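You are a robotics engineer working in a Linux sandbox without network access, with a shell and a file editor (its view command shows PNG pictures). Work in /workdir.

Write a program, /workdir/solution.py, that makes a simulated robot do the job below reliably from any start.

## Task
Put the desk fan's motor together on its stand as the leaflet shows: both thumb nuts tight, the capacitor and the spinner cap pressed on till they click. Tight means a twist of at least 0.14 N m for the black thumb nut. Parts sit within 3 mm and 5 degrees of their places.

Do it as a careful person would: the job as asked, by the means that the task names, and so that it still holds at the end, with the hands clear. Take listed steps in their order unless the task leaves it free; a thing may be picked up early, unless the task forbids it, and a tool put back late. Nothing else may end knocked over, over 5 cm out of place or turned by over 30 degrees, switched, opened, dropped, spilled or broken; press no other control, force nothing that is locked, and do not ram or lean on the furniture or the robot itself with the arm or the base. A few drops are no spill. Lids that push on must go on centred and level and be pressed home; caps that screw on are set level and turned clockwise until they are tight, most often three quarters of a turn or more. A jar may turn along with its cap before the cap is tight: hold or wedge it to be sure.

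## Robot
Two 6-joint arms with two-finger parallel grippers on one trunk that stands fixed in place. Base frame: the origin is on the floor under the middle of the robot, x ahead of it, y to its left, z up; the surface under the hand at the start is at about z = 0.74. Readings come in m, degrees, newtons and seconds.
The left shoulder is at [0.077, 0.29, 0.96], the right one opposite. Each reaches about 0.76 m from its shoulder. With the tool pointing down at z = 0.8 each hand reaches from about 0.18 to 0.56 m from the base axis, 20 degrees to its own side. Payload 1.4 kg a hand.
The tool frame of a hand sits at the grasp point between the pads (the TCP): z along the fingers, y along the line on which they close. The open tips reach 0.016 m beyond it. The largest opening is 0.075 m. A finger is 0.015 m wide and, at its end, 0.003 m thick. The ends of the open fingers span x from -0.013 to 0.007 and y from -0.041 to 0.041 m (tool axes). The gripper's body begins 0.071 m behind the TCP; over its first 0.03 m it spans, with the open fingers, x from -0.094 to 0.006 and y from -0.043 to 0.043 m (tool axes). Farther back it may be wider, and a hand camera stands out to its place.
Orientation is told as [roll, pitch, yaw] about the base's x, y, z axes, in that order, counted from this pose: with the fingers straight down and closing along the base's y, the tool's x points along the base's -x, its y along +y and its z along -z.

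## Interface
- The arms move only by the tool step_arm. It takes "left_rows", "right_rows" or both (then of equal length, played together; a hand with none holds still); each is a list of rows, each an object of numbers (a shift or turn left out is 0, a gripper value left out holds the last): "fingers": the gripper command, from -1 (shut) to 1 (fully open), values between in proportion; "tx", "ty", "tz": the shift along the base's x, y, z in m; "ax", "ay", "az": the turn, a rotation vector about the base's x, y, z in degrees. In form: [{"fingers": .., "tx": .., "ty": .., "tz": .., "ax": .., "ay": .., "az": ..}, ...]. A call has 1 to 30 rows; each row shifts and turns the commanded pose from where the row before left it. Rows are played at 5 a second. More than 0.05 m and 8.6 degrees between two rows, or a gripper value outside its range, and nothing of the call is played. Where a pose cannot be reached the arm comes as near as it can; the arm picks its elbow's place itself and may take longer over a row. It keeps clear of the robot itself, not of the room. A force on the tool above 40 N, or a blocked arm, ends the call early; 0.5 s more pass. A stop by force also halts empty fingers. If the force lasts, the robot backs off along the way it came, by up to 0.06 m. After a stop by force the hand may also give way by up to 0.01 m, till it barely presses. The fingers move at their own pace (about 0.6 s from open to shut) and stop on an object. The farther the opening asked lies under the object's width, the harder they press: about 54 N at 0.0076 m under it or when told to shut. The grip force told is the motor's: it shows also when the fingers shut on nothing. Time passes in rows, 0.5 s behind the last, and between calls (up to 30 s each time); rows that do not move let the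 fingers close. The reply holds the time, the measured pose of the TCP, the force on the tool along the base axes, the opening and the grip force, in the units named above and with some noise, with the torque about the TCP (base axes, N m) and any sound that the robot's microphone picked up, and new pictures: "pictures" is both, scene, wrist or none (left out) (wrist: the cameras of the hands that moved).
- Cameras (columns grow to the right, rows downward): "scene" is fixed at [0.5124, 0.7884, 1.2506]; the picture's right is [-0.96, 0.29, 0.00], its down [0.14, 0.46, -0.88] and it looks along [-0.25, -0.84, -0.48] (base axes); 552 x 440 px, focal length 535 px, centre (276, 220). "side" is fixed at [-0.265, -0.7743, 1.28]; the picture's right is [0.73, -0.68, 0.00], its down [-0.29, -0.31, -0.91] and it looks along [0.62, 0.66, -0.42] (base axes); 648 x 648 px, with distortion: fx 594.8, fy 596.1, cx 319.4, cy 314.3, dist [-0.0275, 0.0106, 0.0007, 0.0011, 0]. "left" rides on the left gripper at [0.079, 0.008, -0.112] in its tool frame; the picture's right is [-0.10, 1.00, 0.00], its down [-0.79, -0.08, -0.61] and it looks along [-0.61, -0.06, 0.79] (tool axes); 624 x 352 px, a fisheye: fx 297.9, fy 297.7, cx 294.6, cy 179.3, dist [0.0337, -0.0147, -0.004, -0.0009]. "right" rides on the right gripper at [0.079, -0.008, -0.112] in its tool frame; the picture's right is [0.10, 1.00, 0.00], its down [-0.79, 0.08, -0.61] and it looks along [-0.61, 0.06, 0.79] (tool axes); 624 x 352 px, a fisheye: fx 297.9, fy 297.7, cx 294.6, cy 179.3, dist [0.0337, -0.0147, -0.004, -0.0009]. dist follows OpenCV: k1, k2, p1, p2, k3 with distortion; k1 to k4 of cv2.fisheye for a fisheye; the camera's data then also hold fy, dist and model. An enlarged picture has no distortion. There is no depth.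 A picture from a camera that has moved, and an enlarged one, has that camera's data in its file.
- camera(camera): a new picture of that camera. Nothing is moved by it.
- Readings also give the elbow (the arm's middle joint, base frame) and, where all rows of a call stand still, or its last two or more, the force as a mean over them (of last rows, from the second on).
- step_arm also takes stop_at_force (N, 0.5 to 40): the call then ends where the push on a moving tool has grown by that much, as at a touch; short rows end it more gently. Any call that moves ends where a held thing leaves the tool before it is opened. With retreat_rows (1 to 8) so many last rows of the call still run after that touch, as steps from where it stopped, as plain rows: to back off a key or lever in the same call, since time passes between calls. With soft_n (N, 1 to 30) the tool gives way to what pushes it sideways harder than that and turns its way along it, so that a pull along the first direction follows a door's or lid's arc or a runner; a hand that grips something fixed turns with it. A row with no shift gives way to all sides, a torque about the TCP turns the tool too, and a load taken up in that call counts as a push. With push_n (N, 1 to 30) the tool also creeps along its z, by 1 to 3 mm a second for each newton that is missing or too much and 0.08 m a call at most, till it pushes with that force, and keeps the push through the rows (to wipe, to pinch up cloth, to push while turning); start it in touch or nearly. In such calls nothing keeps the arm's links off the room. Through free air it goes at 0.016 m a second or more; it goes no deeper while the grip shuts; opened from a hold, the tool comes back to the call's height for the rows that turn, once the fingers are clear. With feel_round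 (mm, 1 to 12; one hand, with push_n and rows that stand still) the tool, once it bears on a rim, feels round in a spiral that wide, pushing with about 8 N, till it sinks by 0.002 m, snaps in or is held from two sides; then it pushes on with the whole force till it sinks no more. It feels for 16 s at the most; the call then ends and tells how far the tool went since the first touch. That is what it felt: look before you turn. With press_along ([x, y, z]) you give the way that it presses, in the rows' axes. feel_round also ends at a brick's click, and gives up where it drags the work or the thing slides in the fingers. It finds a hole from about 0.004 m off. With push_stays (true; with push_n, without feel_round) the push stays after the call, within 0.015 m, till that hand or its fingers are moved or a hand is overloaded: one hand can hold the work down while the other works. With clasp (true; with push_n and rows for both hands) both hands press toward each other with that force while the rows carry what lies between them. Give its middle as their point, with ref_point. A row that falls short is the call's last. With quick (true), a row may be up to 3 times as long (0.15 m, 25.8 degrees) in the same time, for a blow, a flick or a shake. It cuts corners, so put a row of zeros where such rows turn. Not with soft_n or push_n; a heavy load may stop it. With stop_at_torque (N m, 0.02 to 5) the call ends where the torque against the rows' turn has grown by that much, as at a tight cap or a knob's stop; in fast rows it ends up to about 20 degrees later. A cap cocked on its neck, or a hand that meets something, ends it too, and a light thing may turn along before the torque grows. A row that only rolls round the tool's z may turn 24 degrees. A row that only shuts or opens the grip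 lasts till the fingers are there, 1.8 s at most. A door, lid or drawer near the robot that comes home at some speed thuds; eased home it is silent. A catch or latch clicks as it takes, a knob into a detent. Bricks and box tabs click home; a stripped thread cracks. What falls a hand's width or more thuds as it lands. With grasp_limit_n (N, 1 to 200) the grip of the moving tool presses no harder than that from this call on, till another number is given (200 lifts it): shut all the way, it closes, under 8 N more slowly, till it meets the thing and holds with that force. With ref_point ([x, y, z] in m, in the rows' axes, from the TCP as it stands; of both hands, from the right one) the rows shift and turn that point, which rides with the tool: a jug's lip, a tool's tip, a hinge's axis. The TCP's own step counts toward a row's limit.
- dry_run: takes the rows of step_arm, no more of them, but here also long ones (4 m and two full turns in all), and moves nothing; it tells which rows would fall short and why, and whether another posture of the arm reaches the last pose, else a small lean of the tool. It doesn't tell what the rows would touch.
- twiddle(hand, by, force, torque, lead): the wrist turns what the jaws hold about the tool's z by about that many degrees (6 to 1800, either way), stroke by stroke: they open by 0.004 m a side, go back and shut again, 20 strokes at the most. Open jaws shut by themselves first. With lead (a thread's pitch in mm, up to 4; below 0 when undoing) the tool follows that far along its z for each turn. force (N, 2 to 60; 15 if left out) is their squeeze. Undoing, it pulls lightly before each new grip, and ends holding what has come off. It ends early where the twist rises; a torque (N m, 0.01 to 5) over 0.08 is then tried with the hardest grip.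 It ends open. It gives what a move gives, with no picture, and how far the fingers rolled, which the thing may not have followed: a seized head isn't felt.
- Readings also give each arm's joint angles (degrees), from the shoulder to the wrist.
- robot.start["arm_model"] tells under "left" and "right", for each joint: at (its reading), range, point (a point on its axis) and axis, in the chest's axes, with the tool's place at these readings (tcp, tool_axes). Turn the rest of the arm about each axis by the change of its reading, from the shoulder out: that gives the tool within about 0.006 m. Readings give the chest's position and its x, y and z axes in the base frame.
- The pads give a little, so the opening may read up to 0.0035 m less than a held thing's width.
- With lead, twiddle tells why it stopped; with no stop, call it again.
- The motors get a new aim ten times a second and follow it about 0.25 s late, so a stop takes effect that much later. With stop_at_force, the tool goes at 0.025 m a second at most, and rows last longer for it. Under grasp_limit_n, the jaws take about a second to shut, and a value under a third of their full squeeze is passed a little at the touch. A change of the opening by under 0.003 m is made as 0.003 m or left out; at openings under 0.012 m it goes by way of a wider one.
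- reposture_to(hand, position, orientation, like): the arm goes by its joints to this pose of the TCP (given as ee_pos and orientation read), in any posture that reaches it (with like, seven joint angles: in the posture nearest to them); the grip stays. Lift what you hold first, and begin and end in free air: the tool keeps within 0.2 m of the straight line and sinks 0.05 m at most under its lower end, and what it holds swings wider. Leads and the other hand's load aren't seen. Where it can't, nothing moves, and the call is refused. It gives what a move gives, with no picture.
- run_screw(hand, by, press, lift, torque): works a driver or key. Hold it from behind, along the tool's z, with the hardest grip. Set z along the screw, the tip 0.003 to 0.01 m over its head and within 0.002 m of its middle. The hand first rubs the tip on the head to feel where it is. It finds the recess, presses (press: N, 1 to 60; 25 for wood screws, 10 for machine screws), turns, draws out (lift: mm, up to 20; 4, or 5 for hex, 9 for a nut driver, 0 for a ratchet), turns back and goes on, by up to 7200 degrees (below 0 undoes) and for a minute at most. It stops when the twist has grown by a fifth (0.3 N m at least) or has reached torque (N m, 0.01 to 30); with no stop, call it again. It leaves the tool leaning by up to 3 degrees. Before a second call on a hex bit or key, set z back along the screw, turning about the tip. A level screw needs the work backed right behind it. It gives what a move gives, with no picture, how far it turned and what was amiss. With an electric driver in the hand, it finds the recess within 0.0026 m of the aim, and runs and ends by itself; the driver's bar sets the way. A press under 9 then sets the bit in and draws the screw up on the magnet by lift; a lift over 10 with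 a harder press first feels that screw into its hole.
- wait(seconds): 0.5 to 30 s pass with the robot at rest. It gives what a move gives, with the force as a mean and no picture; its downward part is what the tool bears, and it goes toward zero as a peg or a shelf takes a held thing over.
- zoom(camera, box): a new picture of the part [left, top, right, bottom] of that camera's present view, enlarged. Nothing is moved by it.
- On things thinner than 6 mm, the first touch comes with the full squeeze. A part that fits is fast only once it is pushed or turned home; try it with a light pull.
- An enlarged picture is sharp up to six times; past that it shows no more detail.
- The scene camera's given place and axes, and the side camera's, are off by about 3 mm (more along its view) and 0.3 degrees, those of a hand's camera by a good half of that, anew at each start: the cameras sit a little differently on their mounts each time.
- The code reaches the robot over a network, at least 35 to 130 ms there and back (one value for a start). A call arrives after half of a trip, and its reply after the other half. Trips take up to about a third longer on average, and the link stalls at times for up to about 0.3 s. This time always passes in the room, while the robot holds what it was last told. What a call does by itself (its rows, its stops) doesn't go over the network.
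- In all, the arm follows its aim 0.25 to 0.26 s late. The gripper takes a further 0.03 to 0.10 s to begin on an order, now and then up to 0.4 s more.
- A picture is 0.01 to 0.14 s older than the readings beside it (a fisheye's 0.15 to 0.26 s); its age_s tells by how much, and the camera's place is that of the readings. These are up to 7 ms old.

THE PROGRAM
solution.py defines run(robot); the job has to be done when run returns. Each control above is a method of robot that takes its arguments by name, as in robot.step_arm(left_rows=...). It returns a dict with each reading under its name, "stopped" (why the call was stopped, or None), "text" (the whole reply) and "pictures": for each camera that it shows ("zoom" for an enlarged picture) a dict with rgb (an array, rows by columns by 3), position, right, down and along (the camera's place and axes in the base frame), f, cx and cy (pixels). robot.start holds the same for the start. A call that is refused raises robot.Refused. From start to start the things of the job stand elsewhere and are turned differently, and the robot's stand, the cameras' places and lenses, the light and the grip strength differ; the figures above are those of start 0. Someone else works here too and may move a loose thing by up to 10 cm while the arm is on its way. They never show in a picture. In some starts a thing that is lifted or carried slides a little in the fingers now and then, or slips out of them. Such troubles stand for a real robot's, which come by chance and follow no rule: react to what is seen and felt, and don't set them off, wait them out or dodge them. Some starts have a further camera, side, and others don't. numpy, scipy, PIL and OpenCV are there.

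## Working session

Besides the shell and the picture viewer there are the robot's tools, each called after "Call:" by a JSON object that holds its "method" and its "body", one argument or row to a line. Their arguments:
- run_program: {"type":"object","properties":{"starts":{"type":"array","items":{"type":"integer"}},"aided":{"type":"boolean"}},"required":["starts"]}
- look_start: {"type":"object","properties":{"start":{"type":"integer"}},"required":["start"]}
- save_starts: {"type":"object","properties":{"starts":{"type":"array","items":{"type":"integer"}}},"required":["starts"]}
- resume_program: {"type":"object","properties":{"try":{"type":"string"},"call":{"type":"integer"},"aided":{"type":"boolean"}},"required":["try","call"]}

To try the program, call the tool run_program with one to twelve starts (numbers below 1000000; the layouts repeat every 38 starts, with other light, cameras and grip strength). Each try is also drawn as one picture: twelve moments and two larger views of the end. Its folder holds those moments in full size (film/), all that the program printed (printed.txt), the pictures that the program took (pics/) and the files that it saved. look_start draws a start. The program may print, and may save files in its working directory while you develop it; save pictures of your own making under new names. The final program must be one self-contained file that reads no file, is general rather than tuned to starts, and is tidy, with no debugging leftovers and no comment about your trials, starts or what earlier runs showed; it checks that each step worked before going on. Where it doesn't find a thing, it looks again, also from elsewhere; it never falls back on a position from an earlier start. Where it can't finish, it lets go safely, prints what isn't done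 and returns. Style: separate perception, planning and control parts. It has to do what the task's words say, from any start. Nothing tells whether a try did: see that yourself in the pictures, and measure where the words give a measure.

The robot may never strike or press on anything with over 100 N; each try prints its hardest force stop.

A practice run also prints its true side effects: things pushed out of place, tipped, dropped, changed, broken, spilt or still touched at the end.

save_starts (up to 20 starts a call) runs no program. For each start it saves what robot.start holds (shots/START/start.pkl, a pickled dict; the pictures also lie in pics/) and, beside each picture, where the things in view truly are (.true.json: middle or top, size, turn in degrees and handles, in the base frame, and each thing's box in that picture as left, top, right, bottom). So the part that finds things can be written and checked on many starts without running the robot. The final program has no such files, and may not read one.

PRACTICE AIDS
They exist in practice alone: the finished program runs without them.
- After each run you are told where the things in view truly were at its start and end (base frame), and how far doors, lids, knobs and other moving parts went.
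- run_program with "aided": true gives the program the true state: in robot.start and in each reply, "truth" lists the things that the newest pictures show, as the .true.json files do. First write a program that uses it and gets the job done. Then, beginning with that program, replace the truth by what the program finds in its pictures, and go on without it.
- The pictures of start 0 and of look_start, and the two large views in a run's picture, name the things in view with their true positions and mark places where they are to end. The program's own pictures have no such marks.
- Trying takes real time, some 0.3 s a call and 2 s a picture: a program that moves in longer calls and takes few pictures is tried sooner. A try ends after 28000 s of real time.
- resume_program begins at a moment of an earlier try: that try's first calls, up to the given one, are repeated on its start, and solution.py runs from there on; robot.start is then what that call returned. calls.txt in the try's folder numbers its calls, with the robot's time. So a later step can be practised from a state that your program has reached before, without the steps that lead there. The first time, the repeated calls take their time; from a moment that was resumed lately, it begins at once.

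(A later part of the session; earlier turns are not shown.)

```bash
cd /workdir; cat src/35_world.py src/50_plan.py
```

```text
# ======================================================================================
# What is believed of the room
# ======================================================================================

KINDS = (STAND, SMALL_BOARD, LARGE_BOARD, BUSH, STATOR, ROTOR, COLLAR, SHELL, NUT, NUT, CAPACITOR, BLADE, CAP)
STATES = 2 * 28 + 6 * len(KINDS)


class Room:
    pose = np.eye(4)

    def slopes(self, point):
        return np.zeros((6, STATES))


ROOM = Room()


def read_pose(readings, side):
    rotation = Rotation.from_euler("xyz", readings[side + "_orientation"], degrees=True).as_matrix()
    return pose(readings[side + "_ee_pos"], rotation @ TOOL_DOWN)


class Hand:
    """An arm's joint readings (q), its opening, its camera's place on it and what it holds."""

    def __init__(self, side, start, states):
        self.side, self.states = side, states
        self.chain = Chain(start["arm_model"][side], np.array(start["chest position"]))
        self.model = TrueArm(self.chain)
        self.base = self.chain.points[0]
        self.lens = Picture(start["pictures"][side])
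        self.told_mount = inverse(read_pose(start, side)) @ self.lens.pose
        self.mount = self.told_mount
        self.q, self.gap = self.chain.solve(read_pose(start, side)), start[side + "_finger_gap"]
        self.q_when_seen = self.q
        self.load, self.width = None, 0.0

    @property
    def pose(self):
        return self.model.forward(self.q)

    def bodies(self):
        T = self.pose
        return [(hand_shape(self.gap), T), (CAMERA_BODY, T)]

    def slopes(self, point):
        out = np.zeros((6, STATES))
        out[:, self.states] = self.model.slopes(self.q, point)
        return out

    def correct(self, step):
        self.model.errors += step[self.states]


class Thing:
    """A thing of the job. Its pose is kept in the frame of its parent: the room, the stand or a hand.

    While it is missing, that pose is where it was last known to be. Under tried it keeps the tool's
    poses at which it was not to be had.
    """

    def __init__(self, kind, states):
        self.kind, self.shape, self.states = kind, kind.shape, states
        self.parent, self.local = ROOM, None
        self.missing, self.fitted, self.tried = True, False, []

    @property
    def found(self):
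        return self.local is not None

    @property
    def pose(self):
        return self.parent.pose @ self.local

    @property
    def centre(self):
        return carry(self.pose, self.kind.middle)

    def slopes(self, point):
        out = self.parent.slopes(point)
        out[:, self.states] = lever(point - self.pose[:3, 3]) @ both(self.parent.pose[:3, :3])
        return out

    def correct(self, step):
        if self.found:
            self.local = nudged(self.local, step[self.states])


class World:
    """A Kalman filter over the errors of both arms and the poses of the things."""

    def __init__(self, start):
        self.hands = [Hand(side, start, slice(28 * k, 28 * k + 28)) for k, side in enumerate(("left", "right"))]
        self.things = [Thing(kind, slice(56 + 6 * k, 62 + 6 * k)) for k, kind in enumerate(KINDS)]
        self.landmarks, self.parts = self.things[:3], self.things[3:]
        self.stand, *self.boards = self.landmarks
        self.workplace = np.array([(0.25, -0.55), (0.68, 0.5)])
        self.keep_out, self.fixtures = [(UNKNOWN_TABLE, np.eye(4))], [(ROBOT_SHELF, np.eye(4))]
        self.covariance = np.diag(np.r_[np.tile(self.hands[0].model.doubt, 2), np.zeros(STATES - 56)] ** 2)

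    def other_hand(self, hand):
        return self.hands[1 - self.hands.index(hand)]

    def of_kind(self, kind):
        return [thing for thing in self.things if thing.kind is kind]

    def loose_parts(self, *left_out):
        return [part for part in self.parts if part.found and part.parent is ROOM and part not in left_out]

    def mark_out(self):
        """Sets the workplace round the boards. Behind them are the leaflet and things that don't belong to the job."""
        small, large = (board.centre for board in self.boards)
        self.workplace = np.array([(small[0] - 0.195, large[1] - 0.22), (small[0] + 0.18, small[1] + 0.12)])
        behind = max(carry(thing.pose, thing.shape.hull)[:, 0].max() for thing in self.landmarks)
        self.fixtures[1:] = [(LEAFLET, pose((behind + 8 * MM, small[1], 0))), (CLOTH, pose(small * (1, 1, 0)))]

    def bodies(self, *left_out):
        return [(thing.shape, thing.pose) for thing in self.things if thing.found and thing not in left_out]

    def around(self, thing, T):
        """The other things as they would stand if this one were at T."""
        return [(other.shape, T @ other.local if other.parent is thing else other.pose)
                for other in self.things if other.found and not other.missing and other is not thing]

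    def place(self, thing, parent, T, doubt):
        """Starts afresh with the thing at T on its parent; doubt is a covariance in the room's axes."""
        thing.parent, thing.local, thing.missing = parent, inverse(parent.pose) @ T, False
        self.covariance[thing.states, :] = self.covariance[:, thing.states] = 0
        self.loosen(thing, doubt)

    def place_flat(self, thing, T, shift, spin):
        """Starts afresh with a thing that stands on the table."""
        flat = pose((*T[:2, 3], TABLE), yawed(heading(T[:3, 0])))
        self.place(thing, ROOM, flat, doubt_of((shift, shift, 0.3 * MM), 0.05, spin))

    def sits(self, thing, seat):
        """Whether a part is on its seat, or a nut on the thread over it."""
        T, nut = inverse(self.stand.pose) @ thing.pose, thing.kind is NUT
        x, y, z = carry(T, thing.kind.middle) - carry(seat, thing.kind.middle)
        tilt = min(tilt_of(T), 180 - tilt_of(T)) if thing.kind.two_way else tilt_of(T)
        return np.hypot(x, y) < 2.8 * MM and -3 * MM < z < (8 if nut else 2) * MM and tilt < (10 if nut else 4.5)

    def loosen(self, thing, doubt, pivot=None):
        """Allows for a shift of the thing and a turn about the pivot, or else about its middle."""
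        pivot = thing.centre if pivot is None else pivot
        slopes = both(thing.parent.pose[:3, :3].T) @ lever(thing.pose[:3, 3] - pivot)
        self.covariance[thing.states, thing.states] += slopes @ doubt @ slopes.T

    def rest_flat(self, thing):
        """Takes in that a thing stands flat on the table or on a board, if it looks so."""
        T = thing.pose
        flat = turned_about(T, thing.centre, swing(T[:3, 2], UP * np.sign(T[2, 2])))
        drop = min((level - lowest(thing.shape, flat) for level in (TABLE, BOARD_TOP)), key=abs)
        if thing.kind is not ROTOR and abs(drop) < 3 * MM and abs(T[2, 2]) > np.cos(np.radians(2.5)):
            self.observe(thing, ROOM, raised(flat, drop), np.linalg.inv(doubt_of((1, 1, 0.3 * MM), 0.25, 1000)))

    def _slopes(self, thing, observer):
        point = thing.pose[:3, 3]
        return thing.slopes(point) - observer.slopes(point)

    def doubt(self, thing, observer):
        """Covariance of the thing's pose as it would show to the observer."""
        slopes = self._slopes(thing, observer)
        return slopes @ self.covariance @ slopes.T

    def forget_play(self, hand):
        """The farther an arm has moved since its last picture, the less is known of the play in it."""
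        kept = np.exp(-0.03 - np.abs(hand.q - hand.q_when_seen).sum() / np.radians(50))
        play = np.arange(STATES)[hand.states][TrueArm.PLAY]
        hand.model.errors[TrueArm.PLAY] *= kept
        self.covariance[play, :] *= kept
        self.covariance[:, play] *= kept
        self.covariance[play, play] += (1 - kept ** 2) * TrueArm.PLAY_SIZE ** 2
        hand.q_when_seen = hand.q

    def observe(self, thing, observer, T, information):
        """Takes in that the thing shows at T from where the observer is believed to be."""
        seen, axes = inverse(observer.pose) @ T, observer.pose[:3, :3]
        done = np.zeros(STATES)
        for _ in range(3):
            turned = both(observer.pose[:3, :3] @ axes.T)
            weight, slopes = turned @ information @ turned.T, self._slopes(thing, observer)
            shared = self.covariance @ slopes.T
            gain = shared @ np.linalg.solve(weight @ slopes @ shared + np.eye(6), weight)
            step = gain @ (twist_between(thing.pose, observer.pose @ seen) + slopes @ done) - done
            for item in self.hands + self.things:
                item.correct(step)
            done += step
        self.covariance -= gain @ shared.T
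        self.covariance = (self.covariance + self.covariance.T) / 2
# ======================================================================================
# Planning
# ======================================================================================

PAD_SPOTS = ((1, 10, 0.0), (1, 7, 0.1), (1, 12.5, 0.4), (3.7, 13, 1.2), (-2.5, 13, 1.2))
WIDEST = 0.075
HIGHEST = 0.985  # of the tool: higher up, the wrist may meet a shelf over the bench
APPROACH = 30 * MM
TRAVEL_MARGIN = 20 * MM
LEANS = {"seat": 33, "seat at a slant": 47}
WAYS_DOWN = ("on its foot", "on its side", "as it is")


def gaps(poses, bodies, obstacles, most, floor=TABLE):
    """For each tool pose: how far, up to most, the bodies on the tool are from the floor and the obstacles."""
    least = np.full(len(poses), most)
    for shape, local in bodies:
        T = poses @ local
        corners = carry(T, shape.hull)
        low, high = corners.min(1), corners.max(1)
        least = np.minimum(least, low[:, 2] - floor)
        for other, U, other_low, other_high in obstacles:
            near = np.flatnonzero(np.all((low < other_high + most) & (high > other_low - most), axis=1))
            relative = inverse(U) @ T[near]
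            for solid, probes, X in ((other, shape.probes, relative), (shape, other.probes, inverse(relative))):
                if len(near):
                    distances = solid.distance(carry(X, probes).reshape(-1, 3), most)
                    least[near] = np.minimum(least[near], distances.reshape(len(near), -1).min(1))
    return least


def boxed(bodies):
    """Obstacles, each with the box around it."""
    return [(shape, T, carry(T, shape.hull).min(0), carry(T, shape.hull).max(0)) for shape, T in bodies]


def bare_hand(gap):
    return [(hand_shape(gap), np.eye(4)), (CAMERA_BODY, np.eye(4))]


def loaded_hand(hand, gap):
    return bare_hand(gap) + ([(hand.load.shape, hand.load.local)] if hand.load else [])


def covers(body, point):
    """Whether the point lies within the box round a body, or just over it."""
    corners = carry(body[1], body[0].hull)
    return np.all(np.abs(point - np.clip(point, corners.min(0), corners.max(0))) < 3 * MM)


def drawn_out(T, distance):
    """The tool raised in such a way that the open fingers slide off what is between them."""
    across = T[:3, 1]
    return shifted(T, np.multiply.outer(distance, unit(UP - across * across[2])))


def steepness(T):
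    """Degrees between the fingers and straight down."""
    return np.degrees(np.arccos(np.clip(-T[..., 2, 2], -1, 1)))


def footprint(kind):
    """The radius that a thing takes up on the table."""
    return np.linalg.norm((kind.shape.hull - kind.middle)[:, :3 if kind.sides else 2], axis=1).max()


class Holds:
    """Ways to grip a thing: the tool's poses in its frame, by direction (rows) and by the place of the pads."""

    def __init__(self, poses, widths, costs):
        self.poses, self.widths, self.costs = np.array(poses), np.array(widths), np.array(costs)

    @staticmethod
    @functools.lru_cache(maxsize=None)
    def of(kind):
        """All holds on a kind, but for those that its symmetry gives."""
        leans = np.arange(-180, 180, 5)
        yaws = np.arange(0, 360 // kind.fold, 15 if kind.fold == 3 else 90) if kind.fold else [0]
        ways = [(way, kind.widths[int(yaw % 180 == 0)], kind.holds, 0.0)
                for yaw in yaws for way in tool_rotation(yaw, leans)]
        if kind.tumbles:
            ways += [(about((1, 0, 0), side) @ way, kind.widths[2], np.full_like(kind.holds, kind.middle[2]), 2.0)
                     for side in (90, -90) for way in tool_rotation(0, leans if kind.fold else [0])]
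        spots = list(itertools.product(range(len(kind.holds)), PAD_SPOTS))
        return Holds([[pose(heights[rank] * UP - way @ (x, 0, z) * MM, way) for rank, (x, z, _) in spots]
                      for way, _, heights, _ in ways], [width for _, width, _, _ in ways],
                     [[way[3] + 0.3 * rank + spot[2] for rank, spot in spots] for way in ways])


class Options:
    """The costs of the tool's poses for each hold (rows) at each place of a thing (columns).

    The room round a pose is slow to work out, so only the poses that promise most are probed.
    """

    def __init__(self, planner, hand, thing, holds, goal, rows=True, least=1.3 * MM):
        """least is the room that the hand has to keep from other things."""
        self.planner, self.holds, self.goal, self.least = planner, holds, goal, least
        poses = goal.places[None] @ holds.poses[:, :1]
        steep, askew = steepness(poses), np.abs(poses[..., 2, 1])
        usable = (steep < goal.steepest) & (askew < 0.45) & np.reshape(rows, (-1, 1))
        costs = np.full(usable.shape, np.inf)
        costs[usable] = (steep[usable] / 25) ** 2 + (askew[usable] / 0.2) ** 2 + np.maximum(
            planner.strain(hand, poses[usable]), 0.7 * planner.strain(hand, raised(poses[usable], goal.rise)))
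        for T in thing.tried if goal.taking else []:
            costs += 6 * np.exp(-np.sum((poses - T)[..., :3, :3] ** 2, (-1, -2)) / 0.2)
        way, place = np.nonzero(np.isfinite(costs + goal.costs))
        ends = np.array([(5.5, 0, 16), (-3.3, 0, 16), (-97, 0, -51), (88, 0, -105)]) * MM
        heights = np.einsum("nj,nvkj->nvk", goal.places[place, 2, :3], carry(holds.poses, ends)[way]).min(2)
        heights += goal.drop + (goal.places[:, 2, 3] - lowest(thing.shape, goal.places))[place, None]
        heights -= (askew[way, place] * (holds.widths[way] / 2 + 6 * MM))[:, None]
        low = np.where(heights > max(least, 0), 2 * np.maximum(1 - heights / (3.5 * MM), 0) ** 2, np.inf)
        self.costs = np.full((*holds.costs.shape, len(goal.places)), np.inf, np.float32)
        self.costs[way, :, place] = (costs + goal.costs)[way, place][:, None] + low
        self.costs = self.costs.reshape(-1, len(goal.places))
        self.openings = np.zeros(self.costs.shape, np.float32)
        self.boards = boxed([(board.shape, board.pose) for board in planner.world.boards])
        self.obstacles = planner.obstacles(*planner.world.boards, *([] if goal.taking else [thing]))

    def hoped(self):
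        return self.costs.min(1)

    def known(self):
        return np.where(self.openings > 0, self.costs, np.inf)

    def probe(self, other_costs, scatter):
        """Works out the room at the poses that are cheapest together with the other costs of their holds."""
        totals = np.where(self.openings > 0, np.inf, self.costs + other_costs[:, None]).ravel()
< truncated lines 320-386 >
... paths

    def _lifted(self, hand, q, height):
        """A posture with the tool turned as at q but at this height, as little nearer to the base as need be."""
        T = hand.model.forward(q)
        inward = np.outer(np.arange(0, 0.2, 0.01), unit((hand.base - T[:3, 3]) * (1, 1, 0)))
        options = hand.model.solve(shifted(T, max(height - T[2, 3], 0) * UP + inward))
        options = options[hand.chain.slack(options) > 3]
        return options[0] if len(options) else q

    def _detours(self, hand, start, goal):
        yield []
        for height in (0.83, 0.87, 0.91, 0.95):
            first, last = self._lifted(hand, start, height), self._lifted(hand, goal, height)
            yield [first, last]
            yield [first, np.r_[last[:5], first[5]], last]
            yield [first, np.r_[first[:5], last[5]], last]
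        for _ in range(40):
            height = self.random.uniform(0.85, 0.97)
            first, last = self._lifted(hand, start, height), self._lifted(hand, goal, height)
            between = (first + last) / 2 + self.random.normal(size=6) * np.radians([10, 15, 15, 20, 10, 40])
            if hand.chain.slack(between) > 3:
                yield [first, between, last]

    def route(self, hand, goal, gap):
        """Postures that lead clear of everything to the goal, and the room at each; None if there are none."""
        bodies = loaded_hand(hand, gap)
        obstacles = self.obstacles() + boxed(self.world.other_hand(hand).bodies())
        best, best_spare = None, -0.4 * TRAVEL_MARGIN
        for vias in self._detours(hand, hand.q, goal):
            stops = [hand.q] + vias + [goal]
            legs = [np.linspace(a, b, 2 + int(np.abs(b - a).max() / np.radians(2.5)))[1:]
                    for a, b in zip(stops, stops[1:])]
            path = np.vstack([hand.q] + legs)
            slack = hand.chain.slack(path)
            if slack.min() < min(slack[0], slack[-1], 2) - 0.5:
                continue
            poses = hand.model.forward(path)
            if poses[:, 2, 3].max() > max(HIGHEST, poses[0, 2, 3]) + 0.02:
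                continue
            room = gaps(poses, bodies, obstacles, 1.5 * TRAVEL_MARGIN)
            tips = carry(poses, [(0, 0, 0), (0.05, 0, 0)])
            way = np.r_[0, np.cumsum(np.linalg.norm(np.diff(tips, axis=0), axis=2).max(1))]
            ends = np.minimum(room[[0, -1]], 0.6 * room[[0, -1]])
            needed = np.minimum(np.minimum(ends[0] + 0.15 * way, ends[1] + 0.15 * (way[-1] - way)), TRAVEL_MARGIN)
            spare = (room - needed).min()
            if spare >= -1e-6:
                return path, room
            if spare > best_spare and np.all(room > 0.5 * needed):
                best, best_spare = (path, room), spare
        return best

    def above(self, hand, least):
        """The lowest clear pose of the tool at least so far over the present one; else the highest in reach."""
        distances = np.arange(0, 0.14, 5 * MM)
        poses = (raised if hand.load else drawn_out)(hand.pose, distances)
        within = np.logical_and.accumulate((hand.chain.slack(hand.model.solve(poses)) > 1) & (poses[:, 2, 3] < HIGHEST))
        clear = gaps(poses, loaded_hand(hand, hand.gap), self.obstacles(), 8 * MM) > 7 * MM
        good = np.flatnonzero(within & clear & (distances >= least))
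        return poses[good[0] if len(good) else max(within.sum() - 1, 0)]

    # ---- views

    def view(self, hand, point, distance, shunned=(), facing=None):
        """A pose of the tool whose camera sees the point past the fingers, from about this distance, not along
        the shunned directions and, if facing is given, from that side or its opposite. None if there is none."""
        ranges = distance * np.array([0.85, 1, 1.2, 1.45, 1.75])
        grid = np.meshgrid(np.arange(0, 360, 15), np.arange(-20, 41, 10), ranges)
        yaws, leans, distances = (values.ravel() for values in grid)
        rotations = tool_rotation(yaws, leans)
        sights = rotations @ hand.mount[:3, :3] @ unit((0, -0.3, 1))
        eyes = point - sights * distances[:, None]
        poses = pose(eyes - rotations @ hand.mount[:3, 3], rotations)
        costs = self.strain(hand, poses) + 6 * (1 + sights[:, 2]) + (4 * np.log(distances / distance)) ** 2
        costs += np.nan_to_num(np.abs(hand.model.solve(poses) - hand.q).max(1)) / 3
        costs += 0.1 * self.random.normal(size=len(costs))
        for sight in shunned:
            costs += 8 * np.exp((sights @ sight - 1) / 0.06)
        if facing is not None:
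            costs += 25 * np.maximum(0.55 - np.abs(sights @ facing), 0)
        costs[poses[:, 2, 3] > HIGHEST] = np.inf
        obstacles = self.obstacles()
        others = [(shape, inverse(T)) for shape, T in self.world.bodies() if not covers((shape, T), point)]
        for some in np.array_split(np.argsort(costs)[:np.isfinite(costs).sum()], 16):
            for k in some[gaps(poses[some], loaded_hand(hand, hand.gap), obstacles, 0.02) > 0.015]:
                if not any(shape.blocks(carry(back, [point]), carry(back, eyes[k]))[0] for shape, back in others):
                    return poses[k]
        return None

    # ---- grasps

    def _cheapest(self, holds, tables):
        """The hold that is cheapest over all these options, as its cost and a reach for each; None if none is clear."""
        own = holds.costs.ravel()
        for trial in range(40):
            for k, table in enumerate(tables):
                costs = [other.known().min(1) for other in tables[:k]] + [other.hoped() for other in tables[k + 1:]]
                table.probe(own + sum(costs), 0.2 + 0.12 * trial)
            totals = own + sum(table.known().min(1) for table in tables)
            if totals.min() <= (own + sum(table.hoped() for table in tables)).min() + 0.3 + 0.25 * trial:
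                break
        row = totals.argmin()
        return (totals[row], *[table.best(row) for table in tables]) if np.isfinite(totals[row]) else None

    def transfer(self, hand, thing, goal, skews=(0,)):
        """The cost of the best way for a hand to take a thing to the goal, the grasp and the release; or None.

        The fingers may be turned from where they would lie flat on it by one of the skews (degrees)."""
        holds, alike = Holds.of(thing.kind), thing.kind.alike
        places = [turned_about(thing.pose, thing.centre, yawed(skew)) @ alike for skew in skews]
        take = Options(self, hand, thing, holds, Goal(places, np.repeat(np.abs(skews) / 10, len(alike)), taking=True))
        rows = np.isfinite(take.hoped()).reshape(holds.costs.shape).any(1)
        return self._cheapest(holds, [take, Options(self, hand, thing, holds, goal, rows)]) if rows.any() else None

    def release(self, hand, width, goal):
        """The best way to bring what the hand holds to the goal, or None."""
        holds = Holds([[inverse(hand.load.local)]], [width], [[0.0]])
        found = self._cheapest(holds, [Options(self, hand, hand.load, holds, goal, least=-MM)])
        return found and found[1]

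    def next_move(self, thing, purposes, step=None):
        """The hand and the grasp with which a part gets on, and the first of the purposes that can be served."""
        for purpose, hand in itertools.product(purposes, self.hands_for(thing.centre)):
            goal = self.seat(step, LEANS[purpose]) if purpose in LEANS else self.set_down(hand, thing, purpose)
            found = goal and self.transfer(hand, thing, goal, (0, 12, -12, 24, -24) if purpose == "as it is" else (0,))
            if found:
                return hand, found[1], purpose
        return None

    def part_in_the_way(self, thing):
        """The neighbour without which a part could be taken, or None."""
        for other in sorted(self.world.loose_parts(thing), key=lambda p: np.linalg.norm(p.centre - thing.centre))[:3]:
            local, other.local = other.local, None
            move = self.next_move(thing, WAYS_DOWN)
            other.local = local
            if move:
                return other
        return None

    # ---- goals

    def seat(self, step, steepest):
        """The part of a step on its seat, or short of it, any way round that will do."""
        kind, short = step.kind, step.short
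        ways = pose(rotation=turns(UP, np.radians(np.arange(0, 360, 10)))) if kind is BLADE else kind.alike
        places = raised(self.world.stand.pose @ step.seat @ ways, short)
        return Goal(places, 0.0, steepest, kind.mouth + 14 * MM - short)

    def spots(self, hand, thing, count=4):
        """Free points on the boards or between them at a good distance from the hand's base, with their costs."""
        world, radius = self.world, footprint(thing.kind)
        small, large = (board.centre for board in world.boards)
        points = np.array([(x, y, TABLE) for x in small[0] + np.arange(-0.13, 0.11, 0.012)
                           for y in np.arange(large[1] - 0.07, small[1] + 0.045, 0.012)])
        costs = ((np.linalg.norm((points - hand.base)[:, :2], axis=1) - 0.36) / 0.04) ** 2
        for board in world.boards:
            outside = (np.abs(carry(inverse(board.pose), points)) - board.shape.hull.max(0))[:, :2].max(1)
            costs[np.abs(outside) < min(radius, 0.03) + 10 * MM] = np.inf
            points[outside < 0, 2] = BOARD_TOP
        for other in [world.stand] + world.loose_parts(thing):
            room = np.linalg.norm((points - other.centre)[:, :2], axis=1) - radius - footprint(other.kind)
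            weight = 8 if other.kind.mouth < 20 * MM else 12
            costs += np.where(room > 15 * MM, weight * np.maximum(1 - room / 0.07, 0) ** 2, np.inf)
        found = []
        while len(found) < count and np.isfinite(costs.min()):
            found.append((points[costs.argmin()], costs.min()))
            costs[np.linalg.norm(points - found[-1][0], axis=1) < 0.05] = np.inf
        return found

    def set_down(self, hand, thing, how, drop=0.0):
        """A part on a free spot: on its foot, or so near to it that it drops on it; on its side; or as it is."""
        kind = thing.kind
        if how == "as it is":
            ways = [(thing.pose[:3, :3], 0.0)]
        elif how == "on its side":
            leans = ((90, 0), (103, 3), (-90, 0), (-103, 3)) if kind.sides else ()
            ways = [(about((0, 1, 0), lean), cost) for lean, cost in leans]
        elif kind.tumbles:
            ways = [(about(axis, lean), (lean / 9) ** 2) for axis in kind.tipping_axes for lean in (0, 8, -8, 16, -16)]
        else:
            ways = [(np.eye(3), 0.0)] * (kind is not ROTOR)
        spots, places, costs = self.spots(hand, thing), [], []
        for (point, spot_cost), (way, way_cost), yaw in itertools.product(spots, ways, range(0, 360, 20)):
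            T = pose(point - yawed(yaw) @ way @ kind.middle, yawed(yaw) @ way)
            places.append(raised(T, point[2] + drop - lowest(kind.shape, T)))
            away = T[:3, 2] @ unit((point - hand.base) * (1, 1, 0))
            costs.append(spot_cost + way_cost + (3 * abs(away) + 5 * max(away, 0)) * (how == "on its side"))
        return Goal(places, np.array(costs), drop=drop) if places else None

    def site_cost(self, T):
        """How awkward it is to work on the stand at these poses."""
        left, right = self.world.hands

        def beyond(hand, seat):
            span = np.linalg.norm((carry(T, seat[:3, 3]) - hand.base)[..., :2], axis=-1)
            return (np.maximum(span - 0.42, 0) / 0.035) ** 2 + (np.maximum(0.28 - span, 0) / 0.03) ** 2

        def at_clip(yaw):
            hold = pose(CAPACITOR.holds[0] * UP, tool_rotation([yaw - 12, yaw + 12])) @ pose(-PAD)
            return self.strain(left, (T @ CAPACITOR.seats[0])[..., None, :, :] @ hold).max(-1)

        costs = 1.5 * beyond(left, CAP.seats[0]) + beyond(right, SHELL.seats[0])
        costs += np.minimum(at_clip(0), at_clip(-90)).clip(0, 12)
        for seat in NUT.seats:
            costs += 0.2 * beyond(left, seat) + 0.5 * np.minimum(beyond(left, seat), beyond(right, seat))
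        for part in self.world.loose_parts():
            room = np.linalg.norm((carry(T, STAND.middle) - part.centre)[..., :2], axis=-1) - footprint(part.kind)
            costs += 4 * np.maximum(1 - (room - 0.07) / 0.06, 0) ** 2
        return costs

    def sites(self):
        """The stand at the better places to which it can be slid; None if it stands well enough."""
        world, here = self.world, self.world.stand.pose
        yaw, near = heading(here[:3, 0]), world.workplace[0, 0] + 0.035
        places = np.array([pose((x, y, TABLE), yawed(yaw + by)) for x in near + np.arange(0.055, 0.24, 0.015)
                           for y in np.arange(-0.09, 0.1, 0.015) for by in range(-75, 76, 15)])
        places = places[carry(places, STAND.shape.hull)[..., 0].min(1) > near]
        twists = np.array([twist_between(here, T) for T in places])
        costs = self.site_cost(places) + 1.0 + np.linalg.norm(twists[:, :3], axis=1) / 0.15 + (twists[:, 5] / 1.0) ** 2
        mounted = [part for part in world.parts if part.parent is world.stand]
        obstacles, plate, found = self.obstacles(world.stand, *mounted), [(STAND.shape, np.eye(4))], []
        needed = np.minimum(gaps(here[None], plate, obstacles, 0.02, 0.0) + np.linspace(-MM, 0.02, 7), 15 * MM)
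        for k in np.argsort(costs)[:min(np.sum(costs < self.site_cost(here)), 200)]:
            way = np.array([nudged(here, share * twists[k]) for share in np.linspace(0, 1, 7)])
            if len(found) < 25 and np.all(gaps(way, plate, obstacles, 0.02, 0.0) >= needed):
                found.append(k)
        return Goal(places[found], 3 * costs[found], 40) if found else None

    def stroke(self, hand, nut, seat, opening):
        """The best clockwise turn round a nut, long, clear and in easy reach: its cost, the tool's pose on the
        stand at its beginning, and its degrees."""
        stand, arcs = self.world.stand.pose, [(np.inf, None, 0)]
        obstacles = self.obstacles(nut, *self.world.of_kind(SHELL))
        for lean in (0, 12, 24):
            rotations = tool_rotation(np.arange(360, -360, -7.5), lean)
            poses = pose(carry(stand @ seat, 8.5 * MM * UP) - rotations @ PAD, rotations)
            room = np.tile(gaps(poses[:48], bare_hand(opening), obstacles, 6 * MM), 2)
            strain = np.maximum(self.strain(hand, poses), self.strain(hand, raised(poses, APPROACH + 5 * MM)))
            costs = np.where(room > 2.5 * MM, strain + 3 * (1 - room / (6 * MM)) ** 2 + (lean / 15) ** 2, np.inf)
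            with np.errstate(invalid="ignore"):
                smooth = np.abs(np.diff(hand.model.solve(poses), axis=0)).max(1) < 0.4
            arcs += [(costs[k:k + count].max() + 100 / count, inverse(stand) @ poses[k], 7.5 * (count - 1))
                     for k in range(48) for count in range(5, 21) if smooth[k:k + count - 1].all()]
        return min(arcs, key=lambda arc: arc[0])
```

```bash
cd /workdir; sed -n 120,200p src/50_plan.py
```

```text
    def hoped(self):
        return self.costs.min(1)

    def known(self):
        return np.where(self.openings > 0, self.costs, np.inf)

    def probe(self, other_costs, scatter):
        """Works out the room at the poses that are cheapest together with the other costs of their holds."""
        totals = np.where(self.openings > 0, np.inf, self.costs + other_costs[:, None]).ravel()
        chosen = np.flatnonzero(np.isfinite(totals))
        chosen = chosen[np.argsort(totals[chosen] + scatter * self.planner.random.normal(size=len(chosen)))[:60]]
        rows, columns = np.unravel_index(chosen, self.costs.shape)
        widths, over_boards = self.holds.widths[rows // self.holds.costs.shape[1]], np.clip(self.least, 0, MM)
        for width in np.unique(widths):
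            at = rows[widths == width], columns[widths == width]
            poses = self.goal.places[at[1]] @ self.holds.poses.reshape(-1, 4, 4)[at[0]]
            clear = gaps(poses, bare_hand(width)[:1], self.boards, 2 * MM) > over_boards
            best = np.full(len(poses), np.inf)
            self.openings[at] = width
            for extra in (12 * MM, 7 * MM) if self.goal.taking else (6 * MM,):
                opening, open_to = min(width + extra, WIDEST), np.flatnonzero(clear & (best > 1))
                room = gaps(poses[open_to], bare_hand(opening), self.obstacles, 6 * MM, 0.0)
                room[gaps(poses[open_to], bare_hand(opening)[:1], self.boards, 2 * MM) < over_boards] = -np.inf
                cost = 4 * (1 - room / (6 * MM)) ** 2 + 3 * np.maximum(1 - room / MM, 0) + (extra == 7 * MM) / 2
                cost[room < self.least] = np.inf
                better = open_to[cost < best[open_to]]
                self.openings[at[0][better], at[1][better]] = opening
                best[open_to] = np.minimum(best[open_to], cost)
            self.costs[at] += best

    def best(self, row):
        column = self.known()[row].argmin()
        return Reach(self.goal.places[column], self.holds.poses.reshape(-1, 4, 4)[row],
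                     self.holds.widths[row // self.holds.costs.shape[1]], float(self.openings[row, column]))


class Goal:
    """Places for a thing, each with a cost. The tool comes down on them from rise above, no steeper than steepest.

    Let go there, the thing will sink by drop."""

    def __init__(self, places, costs=0.0, steepest=56, rise=APPROACH, taking=False, drop=0.0):
        self.places, self.costs = np.array(places).reshape(-1, 4, 4), costs
        self.steepest, self.rise, self.taking, self.drop = steepest, rise, taking, drop


class Reach:
    """A thing's place, the tool's pose in its frame, the width there and the opening of the fingers round it."""

    def __init__(self, place, hold, width, opening):
        self.place, self.hold, self.width, self.opening = place, hold, width, opening
        self.pose = place @ hold


class Planner:
    def __init__(self, world):
        self.world = world
        self.random = np.random.default_rng(0)

    def obstacles(self, *left_out):
        held = [hand.load for hand in self.world.hands]
        return boxed(self.world.bodies(*left_out, *held) + self.world.fixtures + self.world.keep_out)

    def hands_for(self, point):
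        """The hands: empty ones first, and of those the nearer."""
        return sorted(self.world.hands, key=lambda hand: (hand.load is not None, np.linalg.norm(hand.base - point)))

    def strain(self, hand, poses, least=2.5):
        """The cost of tool poses for the arm: infinite where its slack is under the least."""
        q = hand.model.solve(poses)
        slack = hand.chain.slack(q)
        with np.errstate(invalid="ignore"):
            cost = (np.maximum(12 - slack, 0) / 5) ** 2 + (q[..., 5] / 2.5) ** 2
        return np.where(slack > least, cost, np.inf)

    # ---- paths

    def _lifted(self, hand, q, height):
        """A posture with the tool turned as at q but at this height, as little nearer to the base as need be."""
        T = hand.model.forward(q)
        inward = np.outer(np.arange(0, 0.2, 0.01), unit((hand.base - T[:3, 3]) * (1, 1, 0)))
```

```bash
cd /workdir; cat src/60_arm.py; cat dev/t_483.py; cat dev/t_plan2.py
```

```text
# ======================================================================================
# Control
# ======================================================================================

STIFFNESS = np.array([80.0, 80.0, 80.0, 10.0, 10.0, 10.0])
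STICKING = np.radians([0.19, 0.6, 0.33, 0.15, 0.26, 0.2])
HAIR, SCATTER = np.radians(0.06), np.radians(0.2)
LONGEST_ROW, WIDEST_TURN = 0.045, np.radians(7.8)


class Blocked(Setback):
    """An arm could not go where it was sent."""


class Arm:
    """Moves one arm. Its joints are springs (N m a radian) that stick, so the aim is kept ahead of each
    joint by what it sticks and by what it gives under the load. The aim itself cannot be read: it is
    reckoned from the rows and put right by how far the joints miss their goals in free air."""

    def __init__(self, robot, hand, planner):
        self.robot, self.hand, self.planner = robot, hand, planner
        self.aim, self.aim_doubt = hand.q.copy(), np.full(6, SCATTER ** 2)
        self.sticking = STICKING.copy()
        self.opening, self.gripping = WIDEST, False
        self.heard, self.moment = "", np.zeros(3)

    def take(self, reply, passed=()):
        """Takes in the readings of a reply; passed are the postures on the way there."""
        hand = self.hand
        q = hand.chain.solve(read_pose(reply, hand.side))
        for motion in np.diff([hand.q, *passed, q], axis=0):
            hand.model.follow(motion)
        hand.q, hand.gap, self.moment = q, reply[hand.side + "_finger_gap"], np.array(reply[hand.side + "_moment"])
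        self.heard += "".join(line for line in reply["text"].splitlines() if line.startswith("heard"))
        return reply

    def lose_aim(self):
        self.aim, self.aim_doubt = self.hand.q.copy(), np.full(6, np.radians(1) ** 2)

    def step(self, rows, passed=(), **options):
        return self.take(self.robot.step_arm(**{self.hand.side + "_rows": rows}, **options), passed)

    def _send(self, aims, passed=(), opening=None, quick=False):
        """Takes the aim through these postures, one a row."""
        poses, rows = self.hand.chain.forward(np.vstack([self.aim, *aims])), []
        for twist in map(twist_between, poses, poses[1:]):
            size = max(np.linalg.norm(twist[:3]) / 0.049, np.linalg.norm(twist[3:]) / np.radians(8.5))
            count = 1 + int(size / (3 if quick else 1))
            values = np.r_[twist[:3], np.degrees(twist[3:])] / count
            rows += [dict(zip(("tx", "ty", "tz", "ax", "ay", "az"), values.tolist())) for _ in range(count)]
        rows.append({})
        if opening is not None:
            self.opening, rows[0]["fingers"] = opening, 2 * opening / WIDEST - 1
        options = {"quick": True} if quick else {}
        for first in range(0, len(rows), 30):
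            reply = self.step(rows[first:first + 30], passed[first:first + 30][:-2], **options)
            if reply["stopped"] or "out of reach" in reply["text"]:
                self.lose_aim()
                raise Blocked("the arm was stopped")
        self.aim = aims[-1].copy()

    def _give(self, q, push=0.0):
        """How far the joints give when the tool bears its load and pushes: by a force, or so many newtons down."""
        load = self.hand.load
        T, points, axes = self.hand.chain.frames(q)
        point = carry(T @ load.local, load.shape.centre * UP) if load else carry(T, (0, 0, 0.016))
        force = (load.kind.weight if load else 0) * UP + (push if np.ndim(push) else -push * UP)
        return np.cross(axes, point - points) @ force / STIFFNESS

    def play(self, postures, opening=None, push=None, quick=False):
        """Goes through the postures, one a row; with a push (N, downward), it may be in touch."""
        hand = self.hand
        at, way, aims = hand.q, np.zeros(6), []
        for q in postures:
            moves = np.abs(q - at) > HAIR
            way, at = np.where(moves, np.sign(q - at), way), np.where(moves, q, at)
            aims.append(q + way * self.sticking + self._give(q, 0 if push is None else push))
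            aims[-1][0] += abs(way[0]) * (way[0] * hand.model.BACKLASH - hand.model.trail)
        goal = aims[-1] - way * self.sticking - self._give(postures[-1])
        self._send(aims, postures if len(postures) > 4 else (), opening, quick)
        if push is None:
            miss = goal - hand.q
            gain = np.maximum(self.aim_doubt / (self.aim_doubt + SCATTER ** 2), 1 - 2 * SCATTER / (np.abs(miss) + 1e-9))
            self.aim -= gain * miss
            self.aim_doubt = self.aim_doubt * (1 - np.abs(way) * gain) + (SCATTER / 5) ** 2
            sticking = self.sticking + 0.05 * way * np.clip(miss, -SCATTER, SCATTER)
            self.sticking = np.clip(sticking, 0.7 * STICKING, 1.4 * STICKING)

    def postures(self, poses):
        postures = self.hand.model.solve(np.asarray(poses))
        if np.any(self.hand.chain.slack(postures) < 0):
            raise Blocked("out of reach")
        return postures

    def glide(self, T, step=10 * MM, **options):
        """Goes along the straight line to a pose of the tool."""
        start = self.hand.pose
        twist = twist_between(start, T)
        count = 1 + int(max(np.linalg.norm(twist[:3]) / step, np.linalg.norm(twist[3:]) / np.radians(4)))
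        self.play(self.postures([nudged(start, twist * k / count) for k in range(1, count + 1)]), **options)

    def settle(self, T, tolerance, point=PAD, upright=0.7):
        """Corrects, ever less strictly, until the point (in the tool's frame) is where the pose T would have it.

        A miss in height counts by the share upright. Tells whether it got there."""
        stuck = 0
        for leniency in np.arange(1, 3.3, 0.3):
            start = carry(self.hand.pose, point)
            miss = np.linalg.norm((start - carry(T, point)) * (1, 1, upright))
            if miss < leniency * tolerance:
                return True
            self.glide(T)
            if miss > 2.5 * MM and np.linalg.norm(carry(self.hand.pose, point) - start) < 0.25 * miss:
                stuck, self.aim_doubt = stuck + 1, self.aim_doubt + SCATTER ** 2
            if stuck > 2:
                break
        return False

    def travel(self, T, opening=None):
        """Goes to a pose of the tool on a way that is clear of everything."""
        hand = self.hand
        route = self.planner.route(hand, self.postures(T), max(hand.gap, opening or 0))
        if not route and opening and opening < hand.gap:
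            self.open(opening)
            route = self.planner.route(hand, self.postures(T), opening)
        if not route:
            raise Blocked("no clear way")
        path, room = route
        poses = hand.chain.forward(path)
        twists = np.array(list(map(twist_between, poses, poses[1:])))
        pace = np.clip(0.2 + room[1:] / (1.5 * TRAVEL_MARGIN), 0.25, 1)
        rows = np.maximum(np.linalg.norm(twists[:, :3], axis=1) / LONGEST_ROW,
                          np.linalg.norm(twists[:, 3:], axis=1) / WIDEST_TURN) / pace
        clock = np.r_[0, np.cumsum(rows + 1e-6)]
        ticks = np.linspace(0, max(clock[-1] - 0.3, 0), 1 + int(np.ceil(clock[-1])))[1:].tolist() + [clock[-1]]
        self.play(np.array([np.interp(ticks, clock, joint) for joint in path.T]).T, opening)

    def rise(self, least=APPROACH):
        """Goes straight up till the hand and its load are clear of everything."""
        T = self.planner.above(self.hand, least)
        for _ in range(3):
            self.glide(T, 15 * MM)
            if self.hand.pose[2, 3] > T[2, 3] - 5 * MM:
                break

    def haul(self, T):
        """Slides what the hand grips over the table to the tool's pose T; pulls harder where it stays behind."""
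        start, force = self.hand.pose, np.zeros(3)
        twist = twist_between(start, T)
        count = 1 + int(max(np.linalg.norm(twist[:3]) / (20 * MM), np.linalg.norm(twist[3:]) / np.radians(15)))
        for share in [*np.arange(1, count + 1) / count, 1]:
            goal = nudged(start, share * twist)
            self.glide(goal, push=force)
            force += (goal - self.hand.pose)[:3, 3] * (1, 1, 0) / (10 * MM)
            if np.linalg.norm(force) > 14:
                raise Blocked("it does not slide")

    def press(self, q, newtons):
        """Pushes straight down from the posture q, by 3 N more with each row."""
        aim = q + self._give(q, newtons)
        count = 1 + int(np.abs(aim - self.aim).max() / np.abs(self._give(q, 3) - self._give(q)).max())
        self._send(np.linspace(self.aim, aim, count + 1)[1:])

    def relax(self):
        """Takes the aim back to where the arm is, so that it neither bears nor presses."""
        self._send(np.linspace(self.aim, self.hand.q, 2 + int(np.abs(self.aim - self.hand.q).max() / 0.04))[1:])

    def open(self, opening):
        self.opening, self.gripping = opening, False
        self.step([{"fingers": 2 * opening / WIDEST - 1}])

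    def shut(self, newtons):
        self.gripping = True
        self.step([{"fingers": -1.0}], grasp_limit_n=newtons)


class Crew:
    """The two arms, of which one works while the other keeps out of the way."""

    def __init__(self, robot, planner):
        self.planner, self.parked = planner, set()
        self.arms = [Arm(robot, hand, planner) for hand in planner.world.hands]

    def arm_of(self, hand):
        return next((arm for arm in self.arms if arm.hand is hand), None)

    def park(self, arm):
        if arm not in self.parked:
            side = np.sign(arm.hand.base[1])
            arm.travel(pose((0.27, 0.44 * side, 0.97), tool_rotation(20 * side)))
            self.parked.add(arm)

    def use(self, hand):
        """The arm of this hand, with the other one out of its way."""
        for arm in self.arms:
            if arm.hand is not hand:
                self.park(arm)
        self.parked.discard(self.arm_of(hand))
        return self.arm_of(hand)

    def gaze(self, point, distance, sights, shunned=(), facing=None):
        """Turns a hand's camera to the point from another side than the sights so far, to which it adds the new one.

        Gives that hand, or None."""
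        for hand in self.planner.hands_for(point):
            T = self.planner.view(hand, point, distance, [*sights, *shunned], facing)
            if T is not None:
                self.use(hand).travel(T)
                sights.append(unit(point - (hand.pose @ hand.mount)[:3, 3]))
                return hand
        return None
from ck import *
import time
w = world_of('/workdir/runs/042_start483/ck_3.pkl'); P = Planner(w); t = w.parts[3]; hand = w.hands[0]
print(t.centre*1000, t.pose[:3,2], [b.centre*1000 for b in w.boards], hand.base)
for z in (743.5, 745.5, 747):
  for fx in ('all','nocloth'):
    t.local = raised(t.local, z/1000 - t.centre[2]); keep = list(w.fixtures)
    if fx=='nocloth': w.fixtures=[f for f in keep if f[0] is not CLOTH]
    mv = P.next_move(t, WAYS_DOWN)
    print(z, fx, mv and (mv[2], 'steep %.0f w %.0f' % (steepness(mv[1].pose), mv[1].width*1000), mv[1].pose[:3,:].round(2).tolist(), 'cloth', gaps(mv[1].pose[None], bare_hand(mv[1].opening), boxed([f for f in keep if f[0] is CLOTH]), 0.02, 0.0)))
    w.fixtures = keep
holds = Holds.of(t.kind)
O = Options(P, hand, t, holds, Goal(t.pose @ t.kind.alike, taking=True))
print('finite', np.isfinite(O.costs).sum())
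rows, cols = np.nonzero(np.isfinite(O.costs))
poses = O.goal.places[cols] @ holds.poses.reshape(-1,4,4)[rows]; widths = holds.widths[rows // holds.costs.shape[1]]
for wd in np.unique(widths):
    p = poses[widths==wd]
    R = np.array([gaps(p, bare_hand(wd+0.007), boxed([b]), 0.01, 0.0) for b in w.fixtures[1:]+[(w.boards[0].shape,w.boards[0].pose),(t.shape,t.pose)]]).T*1000
    k = np.argsort(-R.min(1))[:5]; print(wd, len(p)); print(np.c_[R[k], steepness(p[k]), p[k,:3,1], O.costs[rows,cols][widths==wd][k]])
from t_plan import *
PURP=["seat", "on its foot", "seat at a slant", "on its side","as it is"]
def nm(P,th,purposes,step=None):
    hands=P.hands_for(th.centre)
    for how,h in itertools.product(purposes,hands):
        g=P.seat(step,LEANS[how]) if how in LEANS else P.set_down(h,th,how); r=g and P.transfer(h,th,g,(0,12,-12,24,-24) if how=='as it is' else (0,))
        if r:
            tag='SUTLA'[PURP.index(how)]; T=r[2].place
            if tag not in 'ST': th.local=turned_about(T,carry(T,th.kind.middle),swing(T[:3,2],UP)) if tag=='U' else T
            return '%s%s%.0f'%(tag,'' if h is hands[0] else '*',r[0])+('[%.0f/%.0f]'%(steepness(r[1].pose),steepness(r[2].pose)) if tag in 'ATL' else '')
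def work(w,out):
    P=Planner(w); c0=float(P.site_cost(w.stand.pose)); g=P.sites()
    if g:
        r=[P.transfer(h,w.stand,g) for h in w.hands]; r=[x for x in r if x]
        if r:
            c,a,b=min(r,key=lambda x:x[0]); tw=twist_between(w.stand.pose,b.place); out+='drag %.0fmm %.0fd l%.0f '%(np.linalg.norm(tw[:3])*1000,np.degrees(tw[5]),steepness(a.pose)); w.stand.local=b.place
        else: out+='NODRAG '
    out+='site %.0f>%.1f|'%(c0,P.site_cost(w.stand.pose))
    for th,step in zip(w.parts,STEPS):
        if not th.found: out+=' %s?'%th.kind.name[:3]; continue
        out+=' '+th.kind.name.split()[-1][:4]+':'; t0=time.time()
        for k in range(6):
            r=nm(P,th,PURP,step)
            if not r:
                o=P.part_in_the_way(th); r=o and nm(P,o,["on its foot","on its side","as it is"])
                if not r: out+='FAIL'; break
                out+='{%s %s}'%(o.kind.name,r); continue
            out+=r
            if r[0] in 'ST': break
        else: out+='LOOP'
        if time.time()-t0>8: out+='(%.0fs)'%(time.time()-t0)
        w.place(th,w.stand,w.stand.pose@step.seat,doubt_of(.001,1))
        if th.kind is NUT:
            c,first,deg=min((P.stroke(h,th,step.seat,.028) for h in w.hands),key=lambda x:x[0]); out+='a%.0f/%.0f'%(deg,steepness(first)) if np.isfinite(c) else 'aFAIL'
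    return out
def one(s):
    w=setup(s); w.fixtures.append((SOCKET,pose((*w.parts[2].pose[:2,3],BOARD_TOP)))); return work(w,'%2d '%s)
if __name__=='__main__':
    from multiprocessing import Pool
    for o in Pool(2).imap(one,[int(x) for x in sys.argv[1:]] or range(38)): print(o,flush=True)
```

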